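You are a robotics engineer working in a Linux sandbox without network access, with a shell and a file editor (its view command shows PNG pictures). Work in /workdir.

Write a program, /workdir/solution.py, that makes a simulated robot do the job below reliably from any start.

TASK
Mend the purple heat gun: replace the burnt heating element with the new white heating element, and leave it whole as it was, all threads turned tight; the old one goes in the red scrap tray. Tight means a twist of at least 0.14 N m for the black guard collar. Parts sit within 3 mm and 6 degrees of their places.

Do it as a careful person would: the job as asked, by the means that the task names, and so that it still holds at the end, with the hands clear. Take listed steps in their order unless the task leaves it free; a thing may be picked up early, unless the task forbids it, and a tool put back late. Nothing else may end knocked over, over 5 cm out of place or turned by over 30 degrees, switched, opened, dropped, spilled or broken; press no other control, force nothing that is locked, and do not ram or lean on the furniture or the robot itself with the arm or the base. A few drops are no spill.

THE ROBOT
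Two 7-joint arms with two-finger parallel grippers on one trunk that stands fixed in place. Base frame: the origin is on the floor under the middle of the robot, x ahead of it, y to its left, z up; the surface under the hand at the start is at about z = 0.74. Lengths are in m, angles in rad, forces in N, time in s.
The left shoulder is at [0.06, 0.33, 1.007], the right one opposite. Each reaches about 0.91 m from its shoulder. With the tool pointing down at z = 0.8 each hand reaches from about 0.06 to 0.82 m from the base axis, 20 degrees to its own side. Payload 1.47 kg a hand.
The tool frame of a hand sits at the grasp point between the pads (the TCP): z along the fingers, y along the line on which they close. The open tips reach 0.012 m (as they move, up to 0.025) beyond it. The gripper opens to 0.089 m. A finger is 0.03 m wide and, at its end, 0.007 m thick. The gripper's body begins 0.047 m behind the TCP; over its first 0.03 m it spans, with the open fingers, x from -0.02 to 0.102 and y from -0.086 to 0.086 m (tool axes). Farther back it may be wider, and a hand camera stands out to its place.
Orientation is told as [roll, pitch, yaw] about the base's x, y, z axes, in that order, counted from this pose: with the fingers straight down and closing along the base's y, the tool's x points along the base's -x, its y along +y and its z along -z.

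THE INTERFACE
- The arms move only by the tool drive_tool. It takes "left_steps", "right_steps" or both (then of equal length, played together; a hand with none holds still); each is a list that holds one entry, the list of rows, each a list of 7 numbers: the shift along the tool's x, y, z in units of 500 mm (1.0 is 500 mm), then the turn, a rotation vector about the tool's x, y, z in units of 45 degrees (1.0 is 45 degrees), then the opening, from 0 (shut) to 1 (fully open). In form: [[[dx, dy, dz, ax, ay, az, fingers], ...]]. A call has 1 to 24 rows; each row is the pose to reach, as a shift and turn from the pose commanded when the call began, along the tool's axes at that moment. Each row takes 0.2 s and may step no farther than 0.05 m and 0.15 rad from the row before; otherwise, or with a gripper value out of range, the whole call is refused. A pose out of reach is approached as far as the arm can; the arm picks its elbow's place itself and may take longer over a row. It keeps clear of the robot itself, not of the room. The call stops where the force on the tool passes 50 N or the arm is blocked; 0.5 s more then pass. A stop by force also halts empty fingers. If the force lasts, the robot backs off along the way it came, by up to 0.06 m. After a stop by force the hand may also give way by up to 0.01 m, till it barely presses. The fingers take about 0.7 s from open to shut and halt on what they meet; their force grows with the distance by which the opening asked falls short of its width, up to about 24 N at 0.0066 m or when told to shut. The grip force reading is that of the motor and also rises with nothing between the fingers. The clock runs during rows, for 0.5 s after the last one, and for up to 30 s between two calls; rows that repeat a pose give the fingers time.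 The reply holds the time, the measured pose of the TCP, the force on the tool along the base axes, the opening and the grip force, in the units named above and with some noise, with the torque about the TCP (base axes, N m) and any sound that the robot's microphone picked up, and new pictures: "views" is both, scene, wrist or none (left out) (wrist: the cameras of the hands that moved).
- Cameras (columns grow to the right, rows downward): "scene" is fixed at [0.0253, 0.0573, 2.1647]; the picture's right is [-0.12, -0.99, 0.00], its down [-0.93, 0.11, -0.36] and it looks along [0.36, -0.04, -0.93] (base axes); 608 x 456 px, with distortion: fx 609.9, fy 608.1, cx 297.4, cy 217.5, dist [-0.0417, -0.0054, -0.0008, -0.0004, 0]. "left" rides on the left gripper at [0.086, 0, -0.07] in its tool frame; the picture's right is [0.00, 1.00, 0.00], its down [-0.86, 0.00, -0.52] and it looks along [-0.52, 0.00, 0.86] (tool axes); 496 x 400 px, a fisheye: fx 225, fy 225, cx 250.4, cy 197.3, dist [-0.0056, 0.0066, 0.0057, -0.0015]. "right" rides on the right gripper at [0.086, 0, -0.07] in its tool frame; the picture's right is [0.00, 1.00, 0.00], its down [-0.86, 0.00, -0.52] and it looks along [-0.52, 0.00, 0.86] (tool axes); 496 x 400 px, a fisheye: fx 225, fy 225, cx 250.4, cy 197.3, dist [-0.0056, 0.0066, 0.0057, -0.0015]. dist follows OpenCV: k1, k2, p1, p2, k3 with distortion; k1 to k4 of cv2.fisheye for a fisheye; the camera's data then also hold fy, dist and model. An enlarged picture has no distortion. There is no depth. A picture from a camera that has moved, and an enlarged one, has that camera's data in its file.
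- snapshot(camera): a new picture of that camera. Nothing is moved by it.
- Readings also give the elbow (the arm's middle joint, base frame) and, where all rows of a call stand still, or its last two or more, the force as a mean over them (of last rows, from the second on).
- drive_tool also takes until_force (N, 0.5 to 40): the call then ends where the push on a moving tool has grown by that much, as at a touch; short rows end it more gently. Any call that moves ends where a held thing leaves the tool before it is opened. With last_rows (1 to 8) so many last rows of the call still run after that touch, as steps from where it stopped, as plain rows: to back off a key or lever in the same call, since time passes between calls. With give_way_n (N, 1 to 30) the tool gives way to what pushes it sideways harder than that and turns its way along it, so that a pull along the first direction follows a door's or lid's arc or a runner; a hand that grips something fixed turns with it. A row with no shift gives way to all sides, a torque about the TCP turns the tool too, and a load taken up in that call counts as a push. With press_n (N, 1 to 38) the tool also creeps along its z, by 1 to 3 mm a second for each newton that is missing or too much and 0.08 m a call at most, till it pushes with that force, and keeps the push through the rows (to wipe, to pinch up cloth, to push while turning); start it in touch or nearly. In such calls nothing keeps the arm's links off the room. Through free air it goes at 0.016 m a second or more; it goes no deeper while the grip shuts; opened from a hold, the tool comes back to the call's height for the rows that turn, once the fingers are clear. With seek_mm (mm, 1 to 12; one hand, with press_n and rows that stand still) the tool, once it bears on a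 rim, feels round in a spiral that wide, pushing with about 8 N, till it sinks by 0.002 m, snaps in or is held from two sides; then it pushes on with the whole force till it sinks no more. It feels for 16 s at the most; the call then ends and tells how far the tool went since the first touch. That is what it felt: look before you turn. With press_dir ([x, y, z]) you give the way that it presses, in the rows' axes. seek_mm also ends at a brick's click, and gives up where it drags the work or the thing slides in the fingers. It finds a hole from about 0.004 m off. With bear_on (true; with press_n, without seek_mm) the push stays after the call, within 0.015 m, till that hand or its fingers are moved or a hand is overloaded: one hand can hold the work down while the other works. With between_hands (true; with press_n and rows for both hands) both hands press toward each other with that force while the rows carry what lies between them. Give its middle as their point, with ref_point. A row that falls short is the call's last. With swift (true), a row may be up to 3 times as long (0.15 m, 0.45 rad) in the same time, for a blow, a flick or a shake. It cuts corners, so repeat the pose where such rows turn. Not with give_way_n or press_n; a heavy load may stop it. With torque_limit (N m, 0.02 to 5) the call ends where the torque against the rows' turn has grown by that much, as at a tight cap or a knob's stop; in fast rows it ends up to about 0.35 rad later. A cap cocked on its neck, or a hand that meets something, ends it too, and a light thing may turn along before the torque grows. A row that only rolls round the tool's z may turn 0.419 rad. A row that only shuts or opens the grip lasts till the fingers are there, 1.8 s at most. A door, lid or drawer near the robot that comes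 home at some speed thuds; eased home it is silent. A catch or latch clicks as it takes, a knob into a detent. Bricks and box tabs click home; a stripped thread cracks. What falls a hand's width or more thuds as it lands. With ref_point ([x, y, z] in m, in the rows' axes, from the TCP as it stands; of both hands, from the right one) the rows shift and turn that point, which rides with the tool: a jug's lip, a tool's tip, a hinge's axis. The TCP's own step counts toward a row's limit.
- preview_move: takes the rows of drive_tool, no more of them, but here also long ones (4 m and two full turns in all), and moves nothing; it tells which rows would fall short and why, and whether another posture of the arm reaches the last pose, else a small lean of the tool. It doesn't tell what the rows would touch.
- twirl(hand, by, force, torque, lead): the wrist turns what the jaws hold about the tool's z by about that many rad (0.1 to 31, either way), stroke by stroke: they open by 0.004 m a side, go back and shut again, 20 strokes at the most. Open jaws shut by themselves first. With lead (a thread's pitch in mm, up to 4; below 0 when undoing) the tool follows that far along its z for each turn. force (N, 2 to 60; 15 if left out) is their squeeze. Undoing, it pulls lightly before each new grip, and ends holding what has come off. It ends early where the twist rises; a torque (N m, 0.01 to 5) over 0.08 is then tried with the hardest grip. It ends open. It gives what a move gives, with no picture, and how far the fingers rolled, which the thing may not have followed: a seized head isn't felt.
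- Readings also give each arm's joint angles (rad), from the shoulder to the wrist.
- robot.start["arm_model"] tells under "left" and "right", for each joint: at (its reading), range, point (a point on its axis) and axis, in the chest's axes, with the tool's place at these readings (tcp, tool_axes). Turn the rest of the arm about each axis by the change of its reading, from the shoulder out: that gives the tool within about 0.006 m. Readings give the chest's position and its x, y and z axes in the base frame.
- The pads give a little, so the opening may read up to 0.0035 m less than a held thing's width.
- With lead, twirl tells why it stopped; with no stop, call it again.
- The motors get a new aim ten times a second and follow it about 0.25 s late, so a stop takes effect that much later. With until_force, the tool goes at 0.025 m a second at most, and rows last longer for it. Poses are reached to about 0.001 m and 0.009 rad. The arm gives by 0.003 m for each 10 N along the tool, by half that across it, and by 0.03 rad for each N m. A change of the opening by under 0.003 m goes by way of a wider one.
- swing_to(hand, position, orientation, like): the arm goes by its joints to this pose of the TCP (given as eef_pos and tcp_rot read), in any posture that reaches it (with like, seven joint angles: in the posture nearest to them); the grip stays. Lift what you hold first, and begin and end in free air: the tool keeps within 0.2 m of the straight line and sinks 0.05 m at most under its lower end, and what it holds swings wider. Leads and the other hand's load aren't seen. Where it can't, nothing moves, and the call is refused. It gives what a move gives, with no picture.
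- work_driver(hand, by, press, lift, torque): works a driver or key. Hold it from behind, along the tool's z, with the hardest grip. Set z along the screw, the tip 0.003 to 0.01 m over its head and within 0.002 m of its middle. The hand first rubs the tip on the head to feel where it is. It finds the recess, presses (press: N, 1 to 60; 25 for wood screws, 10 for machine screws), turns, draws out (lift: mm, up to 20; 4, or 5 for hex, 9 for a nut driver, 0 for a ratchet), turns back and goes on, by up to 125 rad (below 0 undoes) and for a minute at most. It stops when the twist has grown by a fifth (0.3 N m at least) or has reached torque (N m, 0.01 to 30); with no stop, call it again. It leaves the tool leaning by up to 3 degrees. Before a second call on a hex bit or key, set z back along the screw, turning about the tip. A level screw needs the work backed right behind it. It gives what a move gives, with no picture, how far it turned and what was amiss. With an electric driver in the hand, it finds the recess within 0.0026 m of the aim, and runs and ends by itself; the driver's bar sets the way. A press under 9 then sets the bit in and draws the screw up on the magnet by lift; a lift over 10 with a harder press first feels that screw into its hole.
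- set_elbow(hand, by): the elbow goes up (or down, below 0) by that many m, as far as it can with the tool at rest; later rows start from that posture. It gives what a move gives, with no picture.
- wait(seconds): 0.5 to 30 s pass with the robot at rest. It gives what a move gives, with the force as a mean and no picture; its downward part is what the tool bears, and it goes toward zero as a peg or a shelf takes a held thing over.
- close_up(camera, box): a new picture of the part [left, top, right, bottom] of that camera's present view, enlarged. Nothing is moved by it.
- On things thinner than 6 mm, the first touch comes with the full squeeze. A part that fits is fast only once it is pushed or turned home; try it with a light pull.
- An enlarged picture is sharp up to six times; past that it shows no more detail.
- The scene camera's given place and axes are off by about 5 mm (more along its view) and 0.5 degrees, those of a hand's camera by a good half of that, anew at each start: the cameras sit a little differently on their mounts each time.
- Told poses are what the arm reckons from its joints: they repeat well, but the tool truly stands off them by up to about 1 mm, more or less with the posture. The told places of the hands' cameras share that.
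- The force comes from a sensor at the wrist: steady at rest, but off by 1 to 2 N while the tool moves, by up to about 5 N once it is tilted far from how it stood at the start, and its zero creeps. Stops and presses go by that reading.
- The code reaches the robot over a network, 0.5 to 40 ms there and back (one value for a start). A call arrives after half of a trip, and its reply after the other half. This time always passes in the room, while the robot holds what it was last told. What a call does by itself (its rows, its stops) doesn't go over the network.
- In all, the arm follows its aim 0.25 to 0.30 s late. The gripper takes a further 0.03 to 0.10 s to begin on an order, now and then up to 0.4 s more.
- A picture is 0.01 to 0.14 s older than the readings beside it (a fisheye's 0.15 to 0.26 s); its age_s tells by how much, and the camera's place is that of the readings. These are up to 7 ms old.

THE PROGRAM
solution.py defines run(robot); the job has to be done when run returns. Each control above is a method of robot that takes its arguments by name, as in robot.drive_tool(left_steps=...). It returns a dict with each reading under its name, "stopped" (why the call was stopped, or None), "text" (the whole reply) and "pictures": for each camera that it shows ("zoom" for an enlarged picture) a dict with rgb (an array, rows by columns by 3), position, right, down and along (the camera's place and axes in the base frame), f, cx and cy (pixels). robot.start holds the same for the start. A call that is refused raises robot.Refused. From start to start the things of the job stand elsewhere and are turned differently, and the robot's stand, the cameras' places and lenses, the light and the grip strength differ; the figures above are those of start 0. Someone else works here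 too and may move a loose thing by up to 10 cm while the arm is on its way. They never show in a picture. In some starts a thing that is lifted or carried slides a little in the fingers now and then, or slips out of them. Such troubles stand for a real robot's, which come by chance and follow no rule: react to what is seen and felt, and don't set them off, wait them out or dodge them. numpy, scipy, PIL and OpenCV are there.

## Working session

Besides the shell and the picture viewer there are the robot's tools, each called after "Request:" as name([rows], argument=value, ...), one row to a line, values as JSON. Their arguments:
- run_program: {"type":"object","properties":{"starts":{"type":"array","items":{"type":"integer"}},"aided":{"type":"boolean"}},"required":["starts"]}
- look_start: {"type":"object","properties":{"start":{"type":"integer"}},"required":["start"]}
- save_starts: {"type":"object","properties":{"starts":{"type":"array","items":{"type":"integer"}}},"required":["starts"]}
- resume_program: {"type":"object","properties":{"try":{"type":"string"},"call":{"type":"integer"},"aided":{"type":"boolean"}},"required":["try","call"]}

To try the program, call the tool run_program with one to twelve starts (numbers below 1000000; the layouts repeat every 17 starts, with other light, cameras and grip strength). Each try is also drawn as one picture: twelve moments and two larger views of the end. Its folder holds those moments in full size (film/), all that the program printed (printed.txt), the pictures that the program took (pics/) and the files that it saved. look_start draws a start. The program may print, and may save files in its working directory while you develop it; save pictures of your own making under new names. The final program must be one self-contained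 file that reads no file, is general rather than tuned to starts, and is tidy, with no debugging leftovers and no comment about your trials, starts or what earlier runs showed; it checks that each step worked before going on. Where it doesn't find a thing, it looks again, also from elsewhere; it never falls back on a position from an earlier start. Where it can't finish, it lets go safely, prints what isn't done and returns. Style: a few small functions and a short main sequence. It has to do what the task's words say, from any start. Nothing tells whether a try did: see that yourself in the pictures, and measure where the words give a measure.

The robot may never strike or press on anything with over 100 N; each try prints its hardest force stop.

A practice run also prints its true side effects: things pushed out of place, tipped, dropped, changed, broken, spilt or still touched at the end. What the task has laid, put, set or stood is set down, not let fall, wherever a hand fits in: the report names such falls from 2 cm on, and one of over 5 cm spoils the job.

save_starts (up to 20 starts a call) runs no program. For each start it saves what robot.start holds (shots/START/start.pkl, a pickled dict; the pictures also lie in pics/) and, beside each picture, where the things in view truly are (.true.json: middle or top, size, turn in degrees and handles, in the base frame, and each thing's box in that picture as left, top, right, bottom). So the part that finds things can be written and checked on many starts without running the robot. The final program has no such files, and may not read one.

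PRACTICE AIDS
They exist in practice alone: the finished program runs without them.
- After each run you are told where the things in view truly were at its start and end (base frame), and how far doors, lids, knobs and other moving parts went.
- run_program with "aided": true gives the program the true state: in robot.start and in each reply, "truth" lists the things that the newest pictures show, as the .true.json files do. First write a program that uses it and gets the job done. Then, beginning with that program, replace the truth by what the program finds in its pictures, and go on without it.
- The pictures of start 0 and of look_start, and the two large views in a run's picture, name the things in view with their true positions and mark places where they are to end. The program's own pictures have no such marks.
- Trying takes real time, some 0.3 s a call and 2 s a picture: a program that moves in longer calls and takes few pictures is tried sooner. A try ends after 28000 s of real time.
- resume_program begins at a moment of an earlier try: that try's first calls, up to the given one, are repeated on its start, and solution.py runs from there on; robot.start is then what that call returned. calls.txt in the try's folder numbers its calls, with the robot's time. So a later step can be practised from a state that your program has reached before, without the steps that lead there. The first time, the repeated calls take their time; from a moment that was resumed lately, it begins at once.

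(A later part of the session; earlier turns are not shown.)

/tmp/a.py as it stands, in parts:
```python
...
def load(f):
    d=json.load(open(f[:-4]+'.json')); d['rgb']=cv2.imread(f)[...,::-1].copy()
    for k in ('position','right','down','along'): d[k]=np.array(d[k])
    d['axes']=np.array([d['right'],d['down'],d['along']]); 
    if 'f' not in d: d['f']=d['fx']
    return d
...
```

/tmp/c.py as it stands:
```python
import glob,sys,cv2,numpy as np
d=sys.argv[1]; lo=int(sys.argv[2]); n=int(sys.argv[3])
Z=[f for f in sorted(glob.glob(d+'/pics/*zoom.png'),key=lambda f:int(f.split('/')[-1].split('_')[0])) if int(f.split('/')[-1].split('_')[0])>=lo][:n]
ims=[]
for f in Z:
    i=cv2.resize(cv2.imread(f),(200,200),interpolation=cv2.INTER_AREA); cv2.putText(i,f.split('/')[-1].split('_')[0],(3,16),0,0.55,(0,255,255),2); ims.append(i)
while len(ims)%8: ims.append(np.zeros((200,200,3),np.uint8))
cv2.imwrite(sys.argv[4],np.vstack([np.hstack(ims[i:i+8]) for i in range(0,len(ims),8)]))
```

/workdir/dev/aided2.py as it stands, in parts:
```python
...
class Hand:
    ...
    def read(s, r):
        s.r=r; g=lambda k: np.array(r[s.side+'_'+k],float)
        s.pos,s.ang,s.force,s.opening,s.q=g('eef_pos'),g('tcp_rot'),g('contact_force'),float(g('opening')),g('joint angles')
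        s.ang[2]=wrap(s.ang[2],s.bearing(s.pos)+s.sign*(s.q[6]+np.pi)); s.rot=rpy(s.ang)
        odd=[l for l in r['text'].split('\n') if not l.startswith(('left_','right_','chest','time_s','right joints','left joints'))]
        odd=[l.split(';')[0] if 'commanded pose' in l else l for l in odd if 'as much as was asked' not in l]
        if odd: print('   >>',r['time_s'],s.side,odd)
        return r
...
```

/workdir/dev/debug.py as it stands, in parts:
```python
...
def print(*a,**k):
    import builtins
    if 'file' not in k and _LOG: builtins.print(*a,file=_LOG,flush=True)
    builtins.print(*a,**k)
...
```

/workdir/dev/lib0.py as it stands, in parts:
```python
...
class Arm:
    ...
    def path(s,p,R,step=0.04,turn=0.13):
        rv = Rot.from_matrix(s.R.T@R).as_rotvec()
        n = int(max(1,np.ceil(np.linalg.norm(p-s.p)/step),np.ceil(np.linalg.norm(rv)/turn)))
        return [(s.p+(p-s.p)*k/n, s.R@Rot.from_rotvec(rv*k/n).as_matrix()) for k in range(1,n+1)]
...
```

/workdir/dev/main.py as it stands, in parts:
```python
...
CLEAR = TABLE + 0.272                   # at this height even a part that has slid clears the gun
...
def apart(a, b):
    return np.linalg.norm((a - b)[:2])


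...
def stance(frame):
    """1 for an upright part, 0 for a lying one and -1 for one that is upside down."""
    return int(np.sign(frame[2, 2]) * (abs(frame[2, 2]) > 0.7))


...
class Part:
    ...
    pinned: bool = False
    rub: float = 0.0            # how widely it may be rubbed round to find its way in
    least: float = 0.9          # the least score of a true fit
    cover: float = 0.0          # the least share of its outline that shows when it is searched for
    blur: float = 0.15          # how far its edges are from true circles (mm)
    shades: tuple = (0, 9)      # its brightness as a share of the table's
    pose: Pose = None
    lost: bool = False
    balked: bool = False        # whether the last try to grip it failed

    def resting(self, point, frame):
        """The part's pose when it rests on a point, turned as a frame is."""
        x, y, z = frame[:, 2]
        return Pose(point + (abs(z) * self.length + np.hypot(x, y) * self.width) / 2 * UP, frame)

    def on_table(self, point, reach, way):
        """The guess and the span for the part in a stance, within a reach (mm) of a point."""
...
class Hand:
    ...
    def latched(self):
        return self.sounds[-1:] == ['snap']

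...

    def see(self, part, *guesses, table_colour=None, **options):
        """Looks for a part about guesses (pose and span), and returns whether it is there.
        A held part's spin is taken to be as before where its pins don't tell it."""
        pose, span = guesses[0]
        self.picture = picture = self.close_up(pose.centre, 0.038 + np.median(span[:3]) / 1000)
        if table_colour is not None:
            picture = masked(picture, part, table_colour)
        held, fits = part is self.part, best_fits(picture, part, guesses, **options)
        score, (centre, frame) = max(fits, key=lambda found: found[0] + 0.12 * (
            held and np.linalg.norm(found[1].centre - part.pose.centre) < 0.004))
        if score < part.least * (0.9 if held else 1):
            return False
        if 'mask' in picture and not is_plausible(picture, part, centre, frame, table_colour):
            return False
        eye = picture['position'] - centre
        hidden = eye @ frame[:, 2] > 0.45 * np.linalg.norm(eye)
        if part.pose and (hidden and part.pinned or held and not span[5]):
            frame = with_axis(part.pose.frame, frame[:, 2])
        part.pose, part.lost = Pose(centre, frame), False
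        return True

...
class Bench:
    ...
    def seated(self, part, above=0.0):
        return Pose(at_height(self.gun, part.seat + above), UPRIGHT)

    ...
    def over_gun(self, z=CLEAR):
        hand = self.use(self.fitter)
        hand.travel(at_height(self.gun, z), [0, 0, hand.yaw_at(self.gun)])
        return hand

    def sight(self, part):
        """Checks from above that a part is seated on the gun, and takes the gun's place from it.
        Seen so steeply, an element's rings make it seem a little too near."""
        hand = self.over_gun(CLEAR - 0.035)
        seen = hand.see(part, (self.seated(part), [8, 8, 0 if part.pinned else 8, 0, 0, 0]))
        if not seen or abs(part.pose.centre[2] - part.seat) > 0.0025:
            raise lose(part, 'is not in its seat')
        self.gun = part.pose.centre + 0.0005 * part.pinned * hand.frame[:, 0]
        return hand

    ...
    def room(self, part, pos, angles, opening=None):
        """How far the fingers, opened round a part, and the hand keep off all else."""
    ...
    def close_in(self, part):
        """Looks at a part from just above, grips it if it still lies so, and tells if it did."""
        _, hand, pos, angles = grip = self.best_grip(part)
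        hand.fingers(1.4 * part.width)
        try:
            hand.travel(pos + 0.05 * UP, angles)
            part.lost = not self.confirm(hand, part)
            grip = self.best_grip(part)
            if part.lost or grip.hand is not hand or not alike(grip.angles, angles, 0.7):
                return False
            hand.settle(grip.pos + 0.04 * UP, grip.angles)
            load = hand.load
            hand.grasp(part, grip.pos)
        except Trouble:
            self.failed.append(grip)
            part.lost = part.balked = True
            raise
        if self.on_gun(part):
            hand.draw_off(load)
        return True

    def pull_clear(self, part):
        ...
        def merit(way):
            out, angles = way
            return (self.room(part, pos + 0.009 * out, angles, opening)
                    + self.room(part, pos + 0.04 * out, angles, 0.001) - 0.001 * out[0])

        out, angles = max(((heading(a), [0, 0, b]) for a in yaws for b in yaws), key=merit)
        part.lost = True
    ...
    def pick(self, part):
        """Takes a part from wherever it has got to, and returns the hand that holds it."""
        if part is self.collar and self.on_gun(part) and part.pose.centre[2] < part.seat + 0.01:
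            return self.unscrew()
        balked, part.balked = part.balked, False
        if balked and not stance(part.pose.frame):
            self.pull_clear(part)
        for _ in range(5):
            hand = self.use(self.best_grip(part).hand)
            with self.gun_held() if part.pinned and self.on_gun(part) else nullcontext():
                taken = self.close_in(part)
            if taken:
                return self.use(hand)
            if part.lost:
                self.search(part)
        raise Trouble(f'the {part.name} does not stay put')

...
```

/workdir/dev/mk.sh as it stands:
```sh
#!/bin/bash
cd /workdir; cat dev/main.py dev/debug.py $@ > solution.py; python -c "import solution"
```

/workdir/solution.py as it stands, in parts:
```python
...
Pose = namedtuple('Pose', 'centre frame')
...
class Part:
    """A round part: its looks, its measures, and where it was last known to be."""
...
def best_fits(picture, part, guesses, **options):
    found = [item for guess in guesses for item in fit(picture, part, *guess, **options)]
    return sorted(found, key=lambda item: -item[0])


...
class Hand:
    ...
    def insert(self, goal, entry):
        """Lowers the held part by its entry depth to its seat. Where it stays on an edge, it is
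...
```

View /workdir/dev/m0.png

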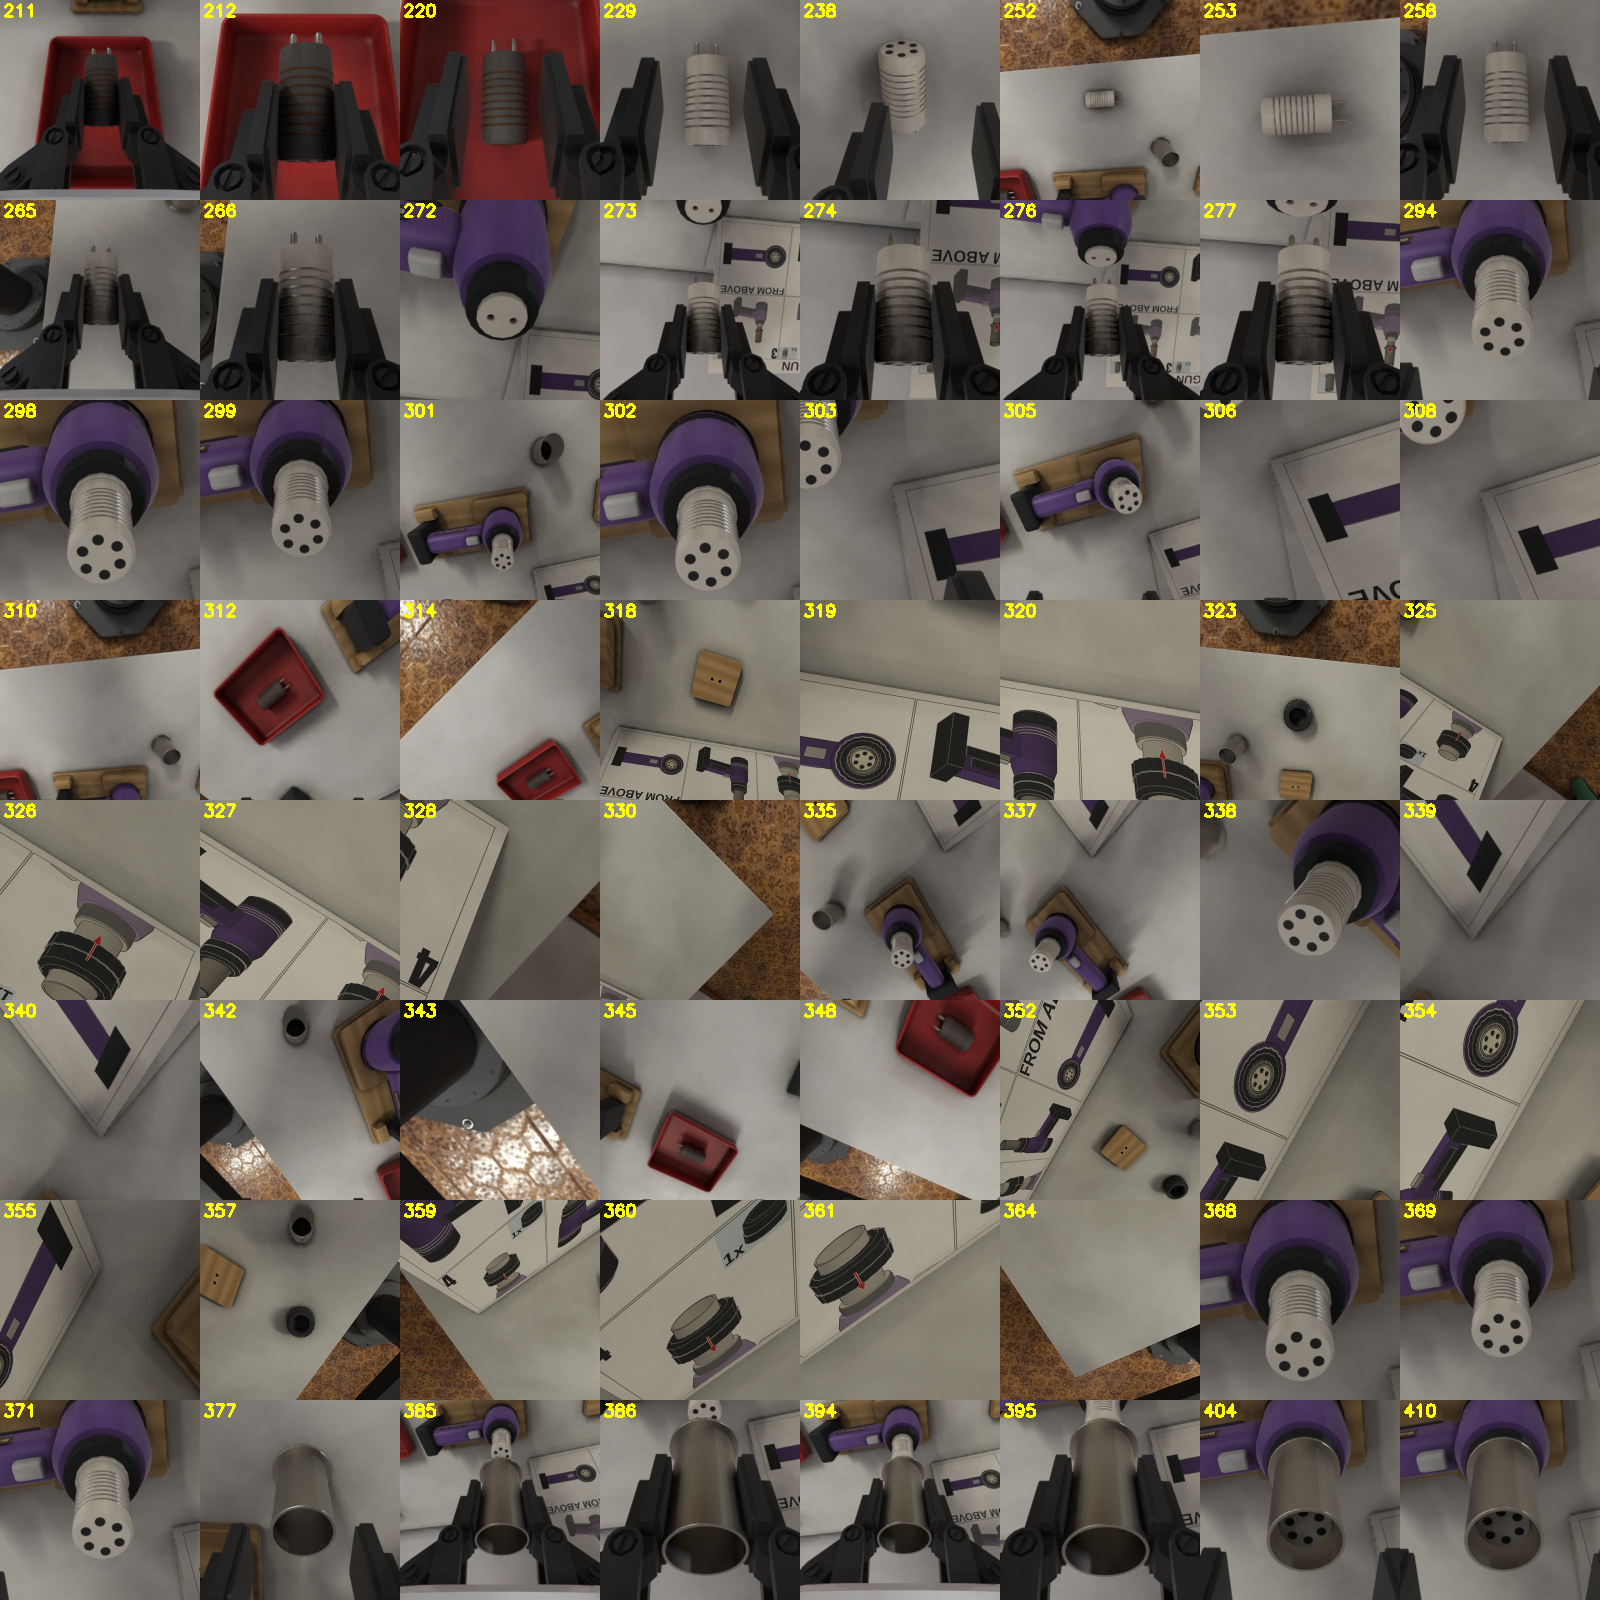

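View /workdir/dev/m1.png

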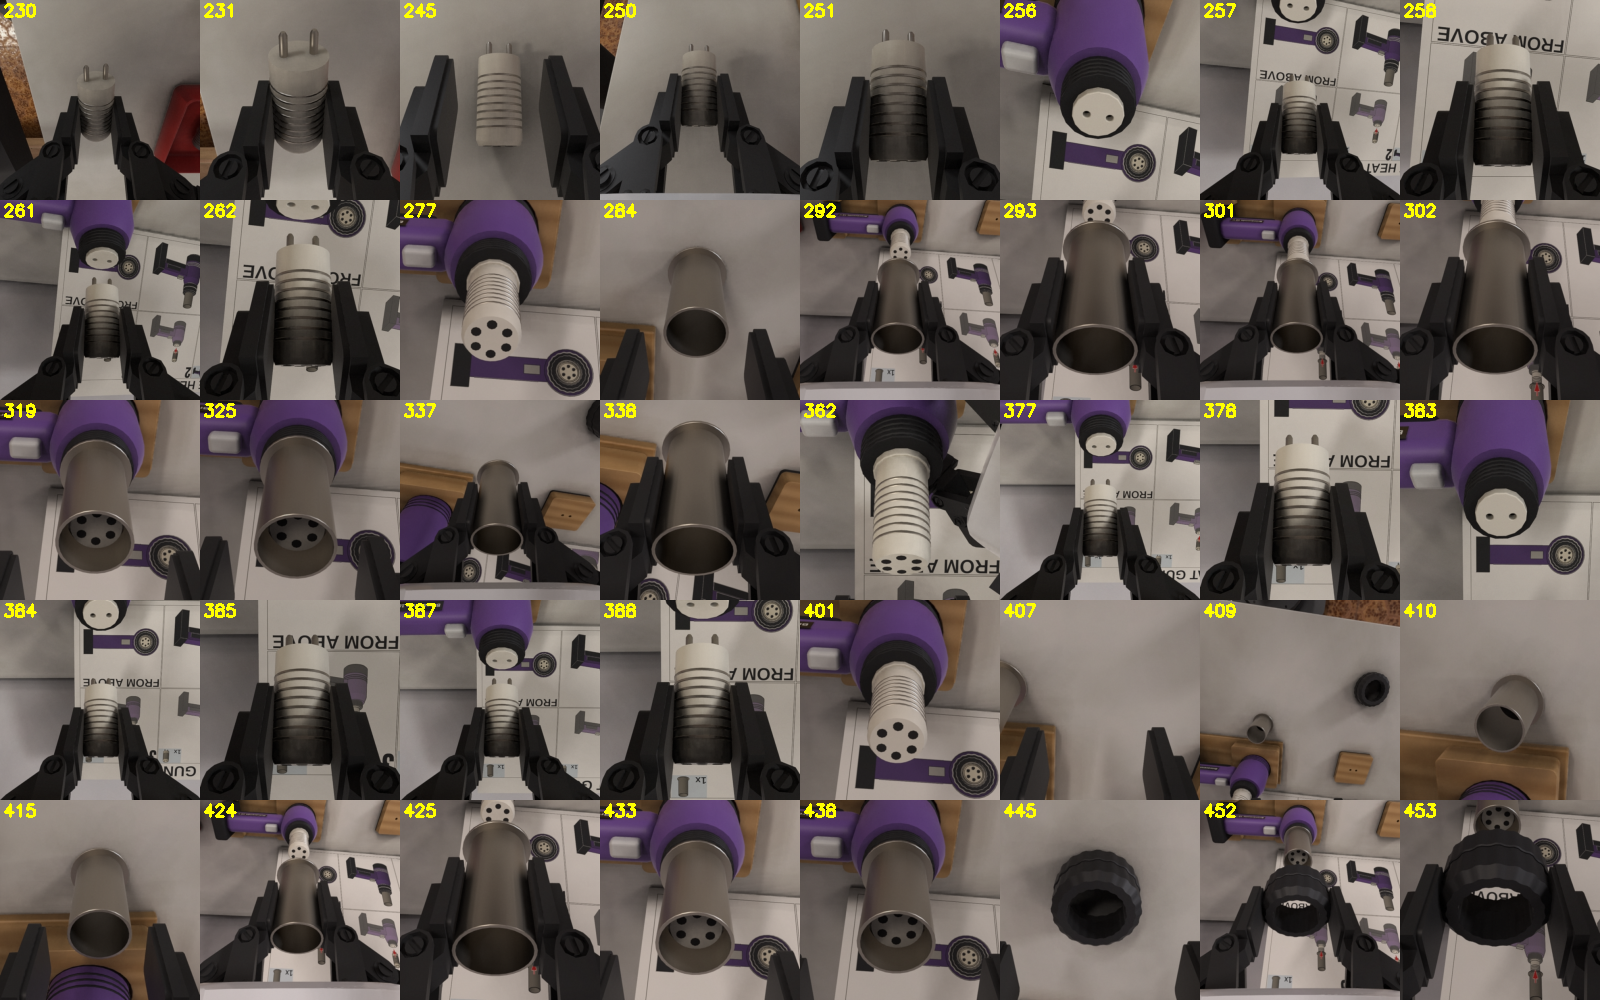

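View /workdir/dev/m2.png

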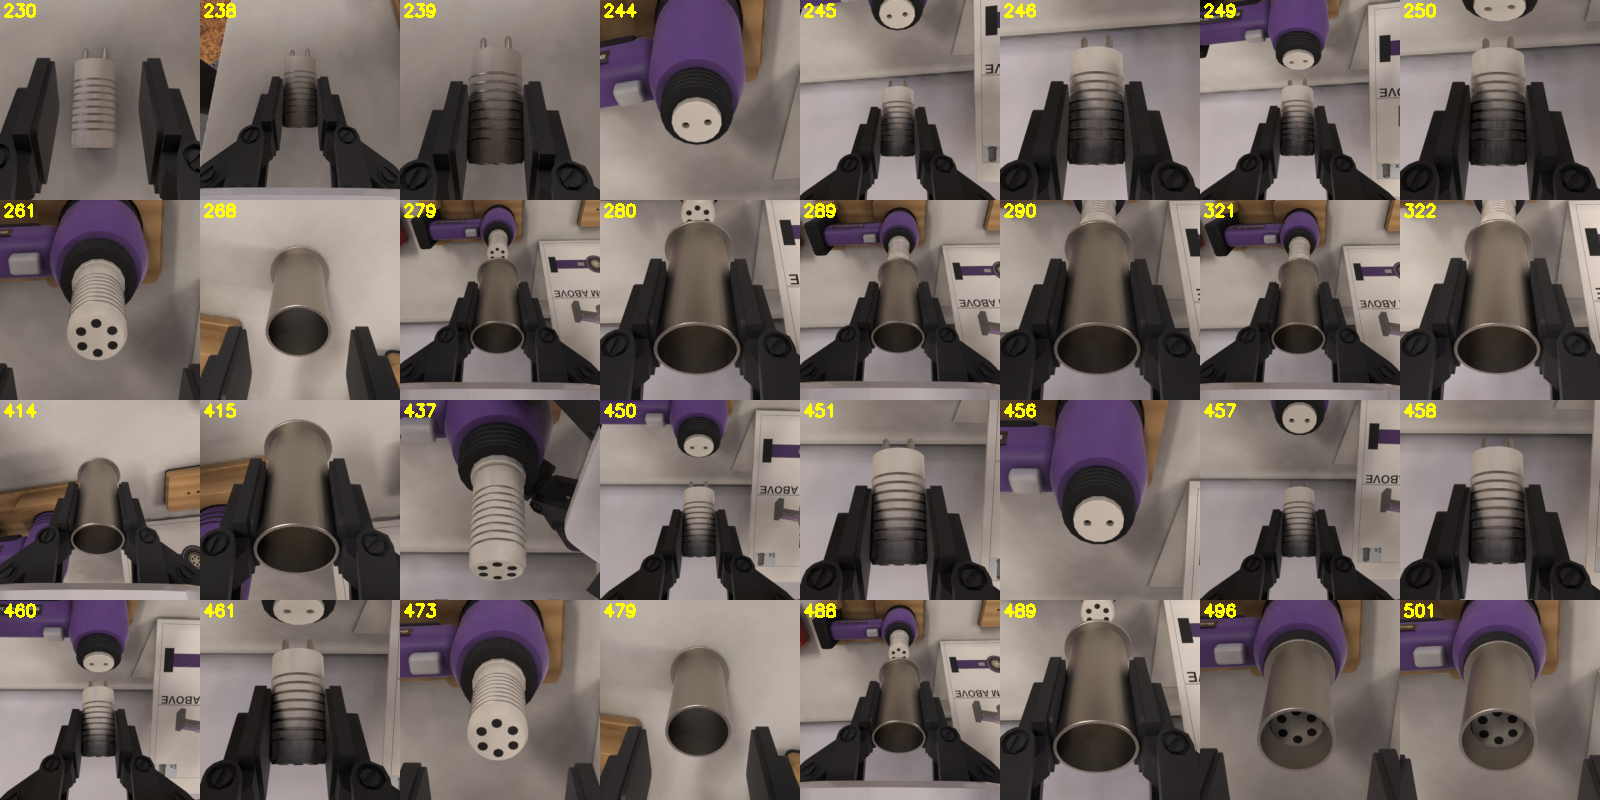

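```bash
cd /workdir; cp solution.py dev/final_v17.py; grep -h "white .*| .*sight<put_on" runs/03[3-9]*/log.txt runs/04*/log.txt | awk '{print $5}' | sort -n | awk '{a[NR]=$1} END{print NR, a[1],a[2],a[3],a[4],a[5],a[8],a[int(NR/4)],a[int(NR/2)],a[NR]}'
cat > /tmp/d.py <<'P'
import sys,numpy as np
sys.path.insert(0,'/tmp'); from a import load,M
np.set_printoptions(suppress=True,precision=2)
el=M.Part('w',M.ELEMENT_EDGES,0.026,0.061,M.SOCKET_TOP+0.0195,pinned=True)
tube=M.Part('tube', M.TUBE_EDGES, 0.0325, 0.066, M.SOCKET_TOP + 0.029)
for run,g,ns,ts in (('181',(0.596,-0.081),(294,299,369,371),(404,410)),('179',(0.495,0.069),(277,401),(319,325,433,438)),('175',(0.546,-0.03),(261,473),(496,501))):
    for n in ns+ts:
        part=el if n in ns else tube
        p=load(f'runs/047_start{run}/pics/{n}_zoom.png'); G=M.Pose(np.array([*g,part.seat]),np.eye(3))
        F=M.best_fits(p,part,[(G,[8,8,0 if part is el else 8,0,0,0])])
        print(run,n,part.name,[(round(s,2),((q.centre-G.centre)*1000).round(1).tolist()) for s,q in F])
P
python /tmp/d.py
```

```text
84 0.74 0.74 0.75 0.75 0.75 0.76 0.78 0.82 0.94
181 294 w [(np.float64(0.59), [-1.6, 0.2, 0.0]), (np.float64(0.59), [-1.6, 0.2, 0.0]), (np.float64(0.59), [-1.6, 0.2, 0.0])]
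181 299 w [(np.float64(0.62), [-1.6, 0.2, 0.0]), (np.float64(0.62), [-1.6, 0.2, 0.0]), (np.float64(0.62), [-1.6, 0.2, 0.0])]
181 369 w [(np.float64(0.68), [-1.7, 0.1, 0.0]), (np.float64(0.68), [-1.7, 0.1, 0.0]), (np.float64(0.68), [-1.7, 0.1, 0.0])]
181 371 w [(np.float64(0.72), [-2.2, 0.2, 0.0]), (np.float64(0.72), [-2.2, 0.2, 0.0]), (np.float64(0.72), [-2.2, 0.2, 0.0])]
181 404 tube [(np.float64(1.41), [-1.1, 0.3, -1.8]), (np.float64(1.41), [-1.1, 0.3, -1.8]), (np.float64(1.41), [-1.1, 0.3, -1.8])]
181 410 tube [(np.float64(1.43), [-1.6, 0.4, -1.2]), (np.float64(1.43), [-1.6, 0.4, -1.2]), (np.float64(1.43), [-1.6, 0.4, -1.2])]
179 277 w [(np.float64(0.87), [0.3, -2.7, 0.0]), (np.float64(0.87), [0.3, -2.6, 0.0]), (np.float64(0.51), [-7.0, -2.7, 0.0])]
179 401 w [(np.float64(0.89), [0.5, -2.6, 0.0]), (np.float64(0.89), [0.5, -2.6, 0.0]), (np.float64(0.52), [-6.7, -2.9, 0.0])]
179 319 tube [(np.float64(1.51), [2.3, -3.0, -3.2]), (np.float64(1.51), [2.3, -3.0, -3.2]), (np.float64(1.51), [2.3, -3.0, -3.2])]
179 325 tube [(np.float64(1.48), [2.5, -2.9, -3.1]), (np.float64(1.48), [2.5, -2.9, -3.1]), (np.float64(1.48), [2.5, -2.9, -3.1])]
179 433 tube [(np.float64(1.46), [2.9, -2.9, -3.2]), (np.float64(1.46), [2.9, -2.9, -3.2]), (np.float64(1.46), [2.9, -2.9, -3.2])]
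179 438 tube [(np.float64(1.51), [2.8, -2.6, -3.4]), (np.float64(1.51), [2.8, -2.6, -3.4]), (np.float64(1.51), [2.8, -2.6, -3.4])]
175 261 w [(np.float64(0.87), [1.0, -1.5, 0.0]), (np.float64(0.87), [1.0, -1.5, 0.0]), (np.float64(0.53), [-6.0, -0.9, 0.0])]
175 473 w [(np.float64(0.86), [1.2, -1.5, 0.0]), (np.float64(0.86), [1.2, -1.5, 0.0]), (np.float64(0.54), [-6.0, -0.9, 0.0])]
175 496 tube [(np.float64(1.45), [3.0, -1.9, -2.6]), (np.float64(1.45), [3.0, -1.9, -2.6]), (np.float64(1.45), [3.0, -1.9, -2.6])]
175 501 tube [(np.float64(1.45), [2.6, -1.6, -2.4]), (np.float64(1.45), [2.6, -1.6, -2.4]), (np.float64(1.45), [2.6, -1.6, -2.4])]
```

```bash
cd /workdir; python - <<'P'
s=open('dev/main.py').read()
def rep(a,b):
    global s
    assert s.count(a)==1,a
    s=s.replace(a,b)
rep("def see(self, part, *guesses, table_colour=None, **options):","def see(self, part, *guesses, table_colour=None, leeway=0.0, **options):")
rep("if score < part.least * (0.9 if held else 1):","if score + leeway < part.least * (0.9 if held else 1):")
rep('''        Seen so steeply, an element's rings make it seem a little too near."""
        hand = self.over_gun(CLEAR - 0.035)
        seen = hand.see(part, (self.seated(part), [8, 8, 0 if part.pinned else 8, 0, 0, 0]))
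''','''        Seen so steeply, an element's rings are faint, and make it seem a little too near."""
        hand = self.over_gun(CLEAR - 0.035)
        seen = hand.see(part, (self.seated(part), [8, 8, 0 if part.pinned else 8, 0, 0, 0]),
                        leeway=0.14 * (part.pinned and hand.latched()))
''')
open('dev/main.py','w').write(s)
P
cp dev/main.py dev/main_v18.py; cp dev/main.py solution.py; python -c "import solution"; awk 'length>100' solution.py | wc -l; diff dev/final_v17.py solution.py; python /tmp/c.py runs/047_start174 55 16 dev/m0.png
```

```text
0
528c528
<     def see(self, part, *guesses, table_colour=None, **options):
---
>     def see(self, part, *guesses, table_colour=None, leeway=0.0, **options):
538c538
<         if score < part.least * (0.9 if held else 1):
---
>         if score + leeway < part.least * (0.9 if held else 1):
762c762
<         Seen so steeply, an element's rings make it seem a little too near."""
---
>         Seen so steeply, an element's rings are faint, and make it seem a little too near."""
764c764,765
<         seen = hand.see(part, (self.seated(part), [8, 8, 0 if part.pinned else 8, 0, 0, 0]))
---
>         seen = hand.see(part, (self.seated(part), [8, 8, 0 if part.pinned else 8, 0, 0, 0]),
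>                         leeway=0.14 * (part.pinned and hand.latched()))
```

View /workdir/dev/m0.png

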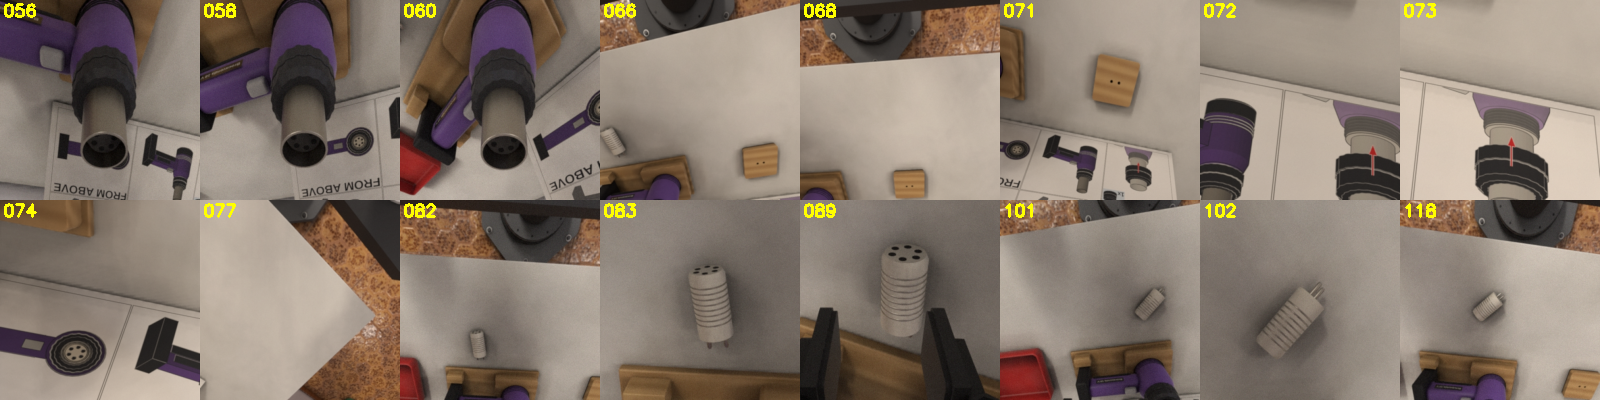

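```bash
cd /workdir; python - <<'P'
s=open('dev/main.py').read()
def rep(a,b):
    global s
    assert s.count(a)==1,a
    s=s.replace(a,b)
rep("    balked: bool = False        # whether the last try to grip it failed","    balked: Pose = None         # its pose at the last try to grip it, if that failed")
rep("            part.lost = part.balked = True\n","            part.lost, part.balked = True, part.pose\n")
rep("""        balked, part.balked = part.balked, False
        if balked and not stance(part.pose.frame):
""","""        balked, part.balked = part.balked, None
        if balked and apart(balked.centre, part.pose.centre) < 0.03 and not stance(part.pose.frame):
""")
rep("""                    + self.room(part, pos + 0.04 * out, angles, 0.001) - 0.001 * out[0])
""","""                    + self.room(part, pos + 0.04 * out, angles, 0.001)
                    - 0.02 * apart(pos + 0.04 * out, self.gun - [0.12, 0, 0]))
""")
open('dev/main.py','w').write(s)
P
cp dev/main.py dev/main_v18.py; awk 'length>100' dev/main.py | wc -l
sed -i "s/out+=.*/out+=[('stage',st(0)),s[1],('a',after)]/" dev/x_stage.py; dev/mk.sh dev/x_stage.py
```

```text
0
```

Request:
run_program(starts=[8], aided=true)

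```text
start 8: the program ran to its end; ended at 332 s after 157 calls; force stops 0; side effects: none; picture: runs/048_start8/film.png
truly, at the start (base frame, m): steel nozzle tube middle [0.595, 0.02, 0.899], turned -90.0 degrees; white heating element middle [0.449, 0.008, 0.753], turned 141.0 degrees; black guard collar middle [0.595, 0.02, 0.87], turned -90.0 degrees; burnt heating element middle [0.595, 0.02, 0.89], turned -90.0 degrees; red scrap tray top [0.585, -0.275, 0.744], turned -90.0 degrees; purple heat gun middle [0.595, -0.037, 0.81], turned -90.0 degrees; red scrap tray middle [0.585, -0.275, 0.757], turned -90.0 degrees; spares block middle [0.585, 0.23, 0.749], turned -90.0 degrees
truly, at the end (base frame, m): steel nozzle tube middle [0.595, 0.02, 0.899], turned -90.0 degrees; white heating element middle [0.428, -0.121, 0.753], turned 0.0 degrees; black guard collar middle [0.595, 0.02, 0.87], turned -90.0 degrees; burnt heating element middle [0.595, 0.02, 0.89], turned -90.0 degrees; red scrap tray top [0.581, -0.275, 0.744], turned -90.0 degrees
TROUBLE ('the white element is not alone between the fingers',) lose<grasp<close_in<pick<lay_out call 112
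Trouble: the white element is not alone between the fingers
```

```bash
cd /workdir; grep -c pull_clear runs/048_start8/log.txt; cp dev/main.py solution.py; python -c "import solution"; grep -nE "open\(|pickle|truth|debug" solution.py
```

```text
4
```

Request:
run_program(starts=[185,187,188,189,190,191,192,193,194,195,196,198])

```text
start 185: the program ran to its end; ended at 729 s after 323 calls; force stops 0; side effects: none; picture: runs/049_start185/film.png
truly, at the start (base frame, m): steel nozzle tube middle [0.545, 0.02, 0.899], turned -90.0 degrees; white heating element middle [0.423, 0.24, 0.753], turned -55.0 degrees; black guard collar middle [0.545, 0.02, 0.87], turned -90.0 degrees; burnt heating element middle [0.545, 0.02, 0.89], turned -90.0 degrees; red scrap tray top [0.535, -0.275, 0.744], turned -90.0 degrees; spares block middle [0.516, 0.239, 0.749], turned -61.0 degrees; purple heat gun middle [0.545, -0.037, 0.81], turned -90.0 degrees; heat gun leaflet middle [0.736, 0.284, 0.873], turned -90.0 degrees
truly, at the end (base frame, m): steel nozzle tube middle [0.546, 0.019, 0.899], turned -85.0 degrees; white heating element middle [0.546, 0.019, 0.89], turned 89.0 degrees; black guard collar middle [0.546, 0.019, 0.87], turned 80.0 degrees; burnt heating element middle [0.535, -0.268, 0.757], turned -180.0 degrees; red scrap tray top [0.535, -0.275, 0.744], turned -90.0 degrees; red scrap tray middle [0.535, -0.275, 0.757], turned -90.0 degrees; spares block middle [0.516, 0.239, 0.749], turned -61.0 degrees

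start 187: the program ran to its end; ended at 1180 s after 500 calls; force stops 0; side effects: none; picture: runs/049_start187/film.png
truly, at the start (base frame, m): steel nozzle tube middle [0.595, -0.08, 0.899], turned -90.0 degrees; white heating element middle [0.503, -0.054, 0.753], turned -177.0 degrees; black guard collar middle [0.595, -0.08, 0.87], turned -90.0 degrees; burnt heating element middle [0.595, -0.08, 0.89], turned -90.0 degrees; red scrap tray top [0.585, -0.375, 0.744], turned -90.0 degrees; red scrap tray middle [0.585, -0.375, 0.757], turned -90.0 degrees; purple heat gun middle [0.595, -0.137, 0.81], turned -90.0 degrees; spares block middle [0.585, 0.13, 0.749], turned -90.0 degrees
truly, at the end (base frame, m): steel nozzle tube middle [0.595, -0.081, 0.899], turned -48.0 degrees; white heating element middle [0.596, -0.08, 0.89], turned 91.0 degrees; black guard collar middle [0.596, -0.08, 0.87], turned 42.0 degrees; burnt heating element middle [0.589, -0.369, 0.757], turned 179.0 degrees; red scrap tray top [0.585, -0.375, 0.744], turned -90.0 degrees; red scrap tray middle [0.585, -0.375, 0.757], turned -90.0 degrees
Trouble: the collar slipped out of the fingers
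Trouble: the white element slipped out of the fingers
Trouble: the tube slipped out of the fingers

start 188: the program ran to its end; ended at 640 s after 281 calls; force stops 0; side effects: none; picture: runs/049_start188/film.png
truly, at the start (base frame, m): steel nozzle tube middle [0.545, 0.02, 0.899], turned -90.0 degrees; white heating element middle [0.429, -0.053, 0.753], turned -174.0 degrees; black guard collar middle [0.545, 0.02, 0.87], turned -90.0 degrees; burnt heating element middle [0.545, 0.02, 0.89], turned -90.0 degrees; red scrap tray top [0.535, -0.275, 0.744], turned -90.0 degrees; purple heat gun middle [0.545, -0.037, 0.81], turned -90.0 degrees; spares block middle [0.535, 0.23, 0.749], turned -90.0 degrees; red scrap tray middle [0.535, -0.275, 0.757], turned -90.0 degrees
truly, at the end (base frame, m): steel nozzle tube middle [0.545, 0.021, 0.899], turned -84.0 degrees; white heating element middle [0.545, 0.021, 0.89], turned 89.0 degrees; black guard collar middle [0.545, 0.021, 0.87], turned 80.0 degrees; burnt heating element middle [0.535, -0.27, 0.757], turned 180.0 degrees; red scrap tray top [0.535, -0.275, 0.744], turned -90.0 degrees; red scrap tray middle [0.535, -0.275, 0.757], turned -90.0 degrees

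start 189: the program ran to its end; ended at 632 s after 279 calls; force stops 0; side effects: none; picture: runs/049_start189/film.png
truly, at the start (base frame, m): steel nozzle tube middle [0.545, 0.07, 0.899], turned -90.0 degrees; white heating element middle [0.359, 0.208, 0.753], turned 89.0 degrees; black guard collar middle [0.545, 0.07, 0.87], turned -90.0 degrees; burnt heating element middle [0.545, 0.07, 0.89], turned -90.0 degrees; red scrap tray top [0.535, -0.225, 0.744], turned -90.0 degrees; purple heat gun middle [0.545, 0.013, 0.81], turned -90.0 degrees; red scrap tray middle [0.535, -0.225, 0.757], turned -90.0 degrees; spares block middle [0.535, 0.28, 0.749], turned -90.0 degrees
truly, at the end (base frame, m): steel nozzle tube middle [0.545, 0.069, 0.899], turned -86.0 degrees; white heating element middle [0.546, 0.069, 0.89], turned 90.0 degrees; black guard collar middle [0.546, 0.069, 0.87], turned 78.0 degrees; burnt heating element middle [0.532, -0.22, 0.757], turned -179.0 degrees; red scrap tray top [0.535, -0.225, 0.744], turned -90.0 degrees; spares block middle [0.535, 0.28, 0.749], turned -90.0 degrees

start 190: the program ran to its end; ended at 711 s after 307 calls; force stops 0; side effects: none; picture: runs/049_start190/film.png
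truly, at the start (base frame, m): steel nozzle tube middle [0.645, 0.07, 0.899], turned -90.0 degrees; white heating element middle [0.53, 0.375, 0.753], turned 3.0 degrees; black guard collar middle [0.645, 0.07, 0.87], turned -90.0 degrees; burnt heating element middle [0.645, 0.07, 0.89], turned -90.0 degrees; red scrap tray top [0.635, -0.225, 0.744], turned -90.0 degrees; spares block middle [0.635, 0.28, 0.749], turned -90.0 degrees; purple heat gun middle [0.645, 0.013, 0.81], turned -90.0 degrees
truly, at the end (base frame, m): steel nozzle tube middle [0.645, 0.068, 0.899], turned -168.0 degrees; white heating element middle [0.645, 0.069, 0.89], turned 90.0 degrees; black guard collar middle [0.645, 0.069, 0.87], turned 72.0 degrees; burnt heating element middle [0.639, -0.219, 0.757], turned 180.0 degrees; red scrap tray top [0.635, -0.225, 0.744], turned -90.0 degrees

start 191: the program ran to its end; ended at 1023 s after 533 calls; force stops 0; side effects: none; picture: runs/049_start191/film.png
truly, at the start (base frame, m): steel nozzle tube middle [0.495, -0.08, 0.899], turned -90.0 degrees; white heating element middle [0.387, -0.164, 0.753], turned -82.0 degrees; black guard collar middle [0.495, -0.08, 0.87], turned -90.0 degrees; burnt heating element middle [0.495, -0.08, 0.89], turned -90.0 degrees; red scrap tray top [0.485, -0.375, 0.744], turned -90.0 degrees; red scrap tray middle [0.485, -0.375, 0.757], turned -90.0 degrees; purple heat gun middle [0.495, -0.137, 0.81], turned -90.0 degrees; black tool battery middle [0.705, -0.5, 0.766], turned -76.0 degrees; spares block middle [0.485, 0.13, 0.749], turned -90.0 degrees; heat gun leaflet middle [0.688, 0.071, 0.873], turned -91.0 degrees
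truly, at the end (base frame, m): steel nozzle tube middle [0.496, -0.08, 0.899], turned -117.0 degrees; white heating element middle [0.496, -0.08, 0.89], turned 89.0 degrees; black guard collar middle [0.496, -0.08, 0.87], turned -127.0 degrees; burnt heating element middle [0.485, -0.369, 0.757], turned -179.0 degrees; red scrap tray top [0.485, -0.375, 0.744], turned -90.0 degrees; red scrap tray middle [0.485, -0.375, 0.757], turned -90.0 degrees

start 192: the program ran to its end; ended at 711 s after 311 calls; force stops 0; side effects: none; picture: runs/049_start192/film.png
truly, at the start (base frame, m): steel nozzle tube middle [0.545, -0.03, 0.899], turned -90.0 degrees; white heating element middle [0.438, -0.104, 0.753], turned 20.0 degrees; black guard collar middle [0.545, -0.03, 0.87], turned -90.0 degrees; burnt heating element middle [0.545, -0.03, 0.89], turned -90.0 degrees; red scrap tray top [0.535, -0.325, 0.744], turned -90.0 degrees; purple heat gun middle [0.545, -0.086, 0.81], turned -90.0 degrees; spares block middle [0.535, 0.18, 0.749], turned -90.0 degrees
truly, at the end (base frame, m): steel nozzle tube middle [0.546, -0.031, 0.899], turned -110.0 degrees; white heating element middle [0.546, -0.031, 0.89], turned 89.0 degrees; black guard collar middle [0.546, -0.031, 0.87], turned -127.0 degrees; burnt heating element middle [0.537, -0.319, 0.757], turned 180.0 degrees; red scrap tray top [0.535, -0.325, 0.744], turned -90.0 degrees; red scrap tray middle [0.535, -0.325, 0.757], turned -90.0 degrees

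start 193: the program ran to its end; ended at 680 s after 307 calls; force stops 0; side effects: none; picture: runs/049_start193/film.png
truly, at the start (base frame, m): steel nozzle tube middle [0.545, -0.03, 0.899], turned -90.0 degrees; white heating element middle [0.552, 0.113, 0.753], turned 106.0 degrees; black guard collar middle [0.545, -0.03, 0.87], turned -90.0 degrees; burnt heating element middle [0.545, -0.03, 0.89], turned -90.0 degrees; red scrap tray top [0.535, -0.325, 0.744], turned -90.0 degrees; purple heat gun middle [0.545, -0.087, 0.81], turned -90.0 degrees; red scrap tray middle [0.535, -0.325, 0.757], turned -90.0 degrees; spares block middle [0.535, 0.18, 0.749], turned -90.0 degrees
truly, at the end (base frame, m): steel nozzle tube middle [0.546, -0.031, 0.899], turned -107.0 degrees; white heating element middle [0.546, -0.031, 0.89], turned 90.0 degrees; black guard collar middle [0.546, -0.031, 0.87], turned -129.0 degrees; burnt heating element middle [0.538, -0.32, 0.757], turned 180.0 degrees; red scrap tray top [0.535, -0.325, 0.744], turned -90.0 degrees; red scrap tray middle [0.535, -0.325, 0.757], turned -90.0 degrees

start 194: the program ran to its end; ended at 670 s after 297 calls; force stops 0; side effects: none; picture: runs/049_start194/film.png
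truly, at the start (base frame, m): steel nozzle tube middle [0.595, -0.03, 0.899], turned -90.0 degrees; white heating element middle [0.671, 0.193, 0.753], turned 47.0 degrees; black guard collar middle [0.595, -0.03, 0.87], turned -90.0 degrees; burnt heating element middle [0.595, -0.03, 0.89], turned -90.0 degrees; red scrap tray top [0.585, -0.325, 0.744], turned -90.0 degrees; purple heat gun middle [0.595, -0.086, 0.81], turned -90.0 degrees; spares block middle [0.585, 0.18, 0.749], turned -90.0 degrees
truly, at the end (base frame, m): steel nozzle tube middle [0.595, -0.03, 0.899], turned -107.0 degrees; white heating element middle [0.595, -0.03, 0.89], turned 90.0 degrees; black guard collar middle [0.595, -0.03, 0.87], turned -120.0 degrees; burnt heating element middle [0.585, -0.316, 0.757], turned -179.0 degrees; red scrap tray top [0.585, -0.325, 0.744], turned -90.0 degrees; red scrap tray middle [0.585, -0.325, 0.757], turned -90.0 degrees

start 195: the program ran to its end; ended at 660 s after 295 calls; force stops 0; side effects: none; picture: runs/049_start195/film.png
truly, at the start (base frame, m): steel nozzle tube middle [0.595, 0.02, 0.899], turned -90.0 degrees; white heating element middle [0.449, 0.008, 0.753], turned 141.0 degrees; black guard collar middle [0.595, 0.02, 0.87], turned -90.0 degrees; burnt heating element middle [0.595, 0.02, 0.89], turned -90.0 degrees; red scrap tray top [0.585, -0.275, 0.744], turned -90.0 degrees; purple heat gun middle [0.595, -0.037, 0.81], turned -90.0 degrees
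truly, at the end (base frame, m): steel nozzle tube middle [0.595, 0.019, 0.899], turned -85.0 degrees; white heating element middle [0.594, 0.02, 0.89], turned 90.0 degrees; black guard collar middle [0.594, 0.02, 0.87], turned 79.0 degrees; burnt heating element middle [0.584, -0.272, 0.757], turned 180.0 degrees; red scrap tray top [0.585, -0.275, 0.744], turned -90.0 degrees

start 196: the program ran to its end; ended at 701 s after 319 calls; force stops 0; side effects: none; picture: runs/049_start196/film.png
truly, at the start (base frame, m): steel nozzle tube middle [0.495, 0.07, 0.899], turned -90.0 degrees; white heating element middle [0.517, 0.187, 0.753], turned -107.0 degrees; black guard collar middle [0.495, 0.07, 0.87], turned -90.0 degrees; burnt heating element middle [0.495, 0.07, 0.89], turned -90.0 degrees; red scrap tray top [0.485, -0.225, 0.744], turned -90.0 degrees; purple heat gun middle [0.495, 0.013, 0.81], turned -90.0 degrees; spares block middle [0.485, 0.28, 0.749], turned -90.0 degrees; red scrap tray middle [0.485, -0.225, 0.757], turned -90.0 degrees
truly, at the end (base frame, m): steel nozzle tube middle [0.495, 0.07, 0.899], turned -84.0 degrees; white heating element middle [0.495, 0.07, 0.89], turned -89.0 degrees; black guard collar middle [0.495, 0.07, 0.87], turned 79.0 degrees; burnt heating element middle [0.488, -0.223, 0.757], turned -179.0 degrees; red scrap tray top [0.485, -0.225, 0.744], turned -90.0 degrees; spares block middle [0.485, 0.28, 0.749], turned -90.0 degrees; red scrap tray middle [0.485, -0.225, 0.757], turned -90.0 degrees

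start 198: the program ran to its end; ended at 386 s after 167 calls; force stops 0; side effects: none; picture: runs/049_start198/film.png
truly, at the start (base frame, m): steel nozzle tube middle [0.595, -0.08, 0.899], turned -90.0 degrees; white heating element middle [0.727, -0.121, 0.753], turned -52.0 degrees; black guard collar middle [0.595, -0.08, 0.87], turned -90.0 degrees; burnt heating element middle [0.595, -0.08, 0.89], turned -90.0 degrees; red scrap tray top [0.585, -0.375, 0.744], turned -90.0 degrees; purple heat gun middle [0.595, -0.137, 0.81], turned -90.0 degrees; spares block middle [0.585, 0.13, 0.749], turned -90.0 degrees; red scrap tray middle [0.585, -0.375, 0.757], turned -90.0 degrees
truly, at the end (base frame, m): steel nozzle tube middle [0.595, -0.08, 0.899], turned -90.0 degrees; white heating element middle [0.792, -0.112, 0.753], turned -62.0 degrees; black guard collar middle [0.595, -0.08, 0.87], turned -90.0 degrees; burnt heating element middle [0.595, -0.08, 0.89], turned -90.0 degrees; red scrap tray top [0.585, -0.375, 0.744], turned -90.0 degrees; red scrap tray middle [0.585, -0.375, 0.757], turned -90.0 degrees
Trouble: the right hand does not reach [ 0.78  -0.12   0.819]
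Trouble: the right hand does not reach [ 0.787 -0.107  0.816]
Trouble: the right hand does not reach [ 0.798 -0.111  0.818]
Trouble: the right hand does not reach [ 0.787 -0.107  0.816]
Trouble: the right hand does not reach [ 0.779 -0.12   0.82 ]
Trouble: the right hand does not reach [ 0.786 -0.107  0.816]
Trouble: the right hand does not reach [ 0.796 -0.111  0.82 ]
Trouble: the right hand does not reach [ 0.786 -0.107  0.816]
Not done: lay out the white element; unscrew the collar; take off the tube; put the burnt element in the tray; plug in the white element; put the tube back; screw the collar on tight
```

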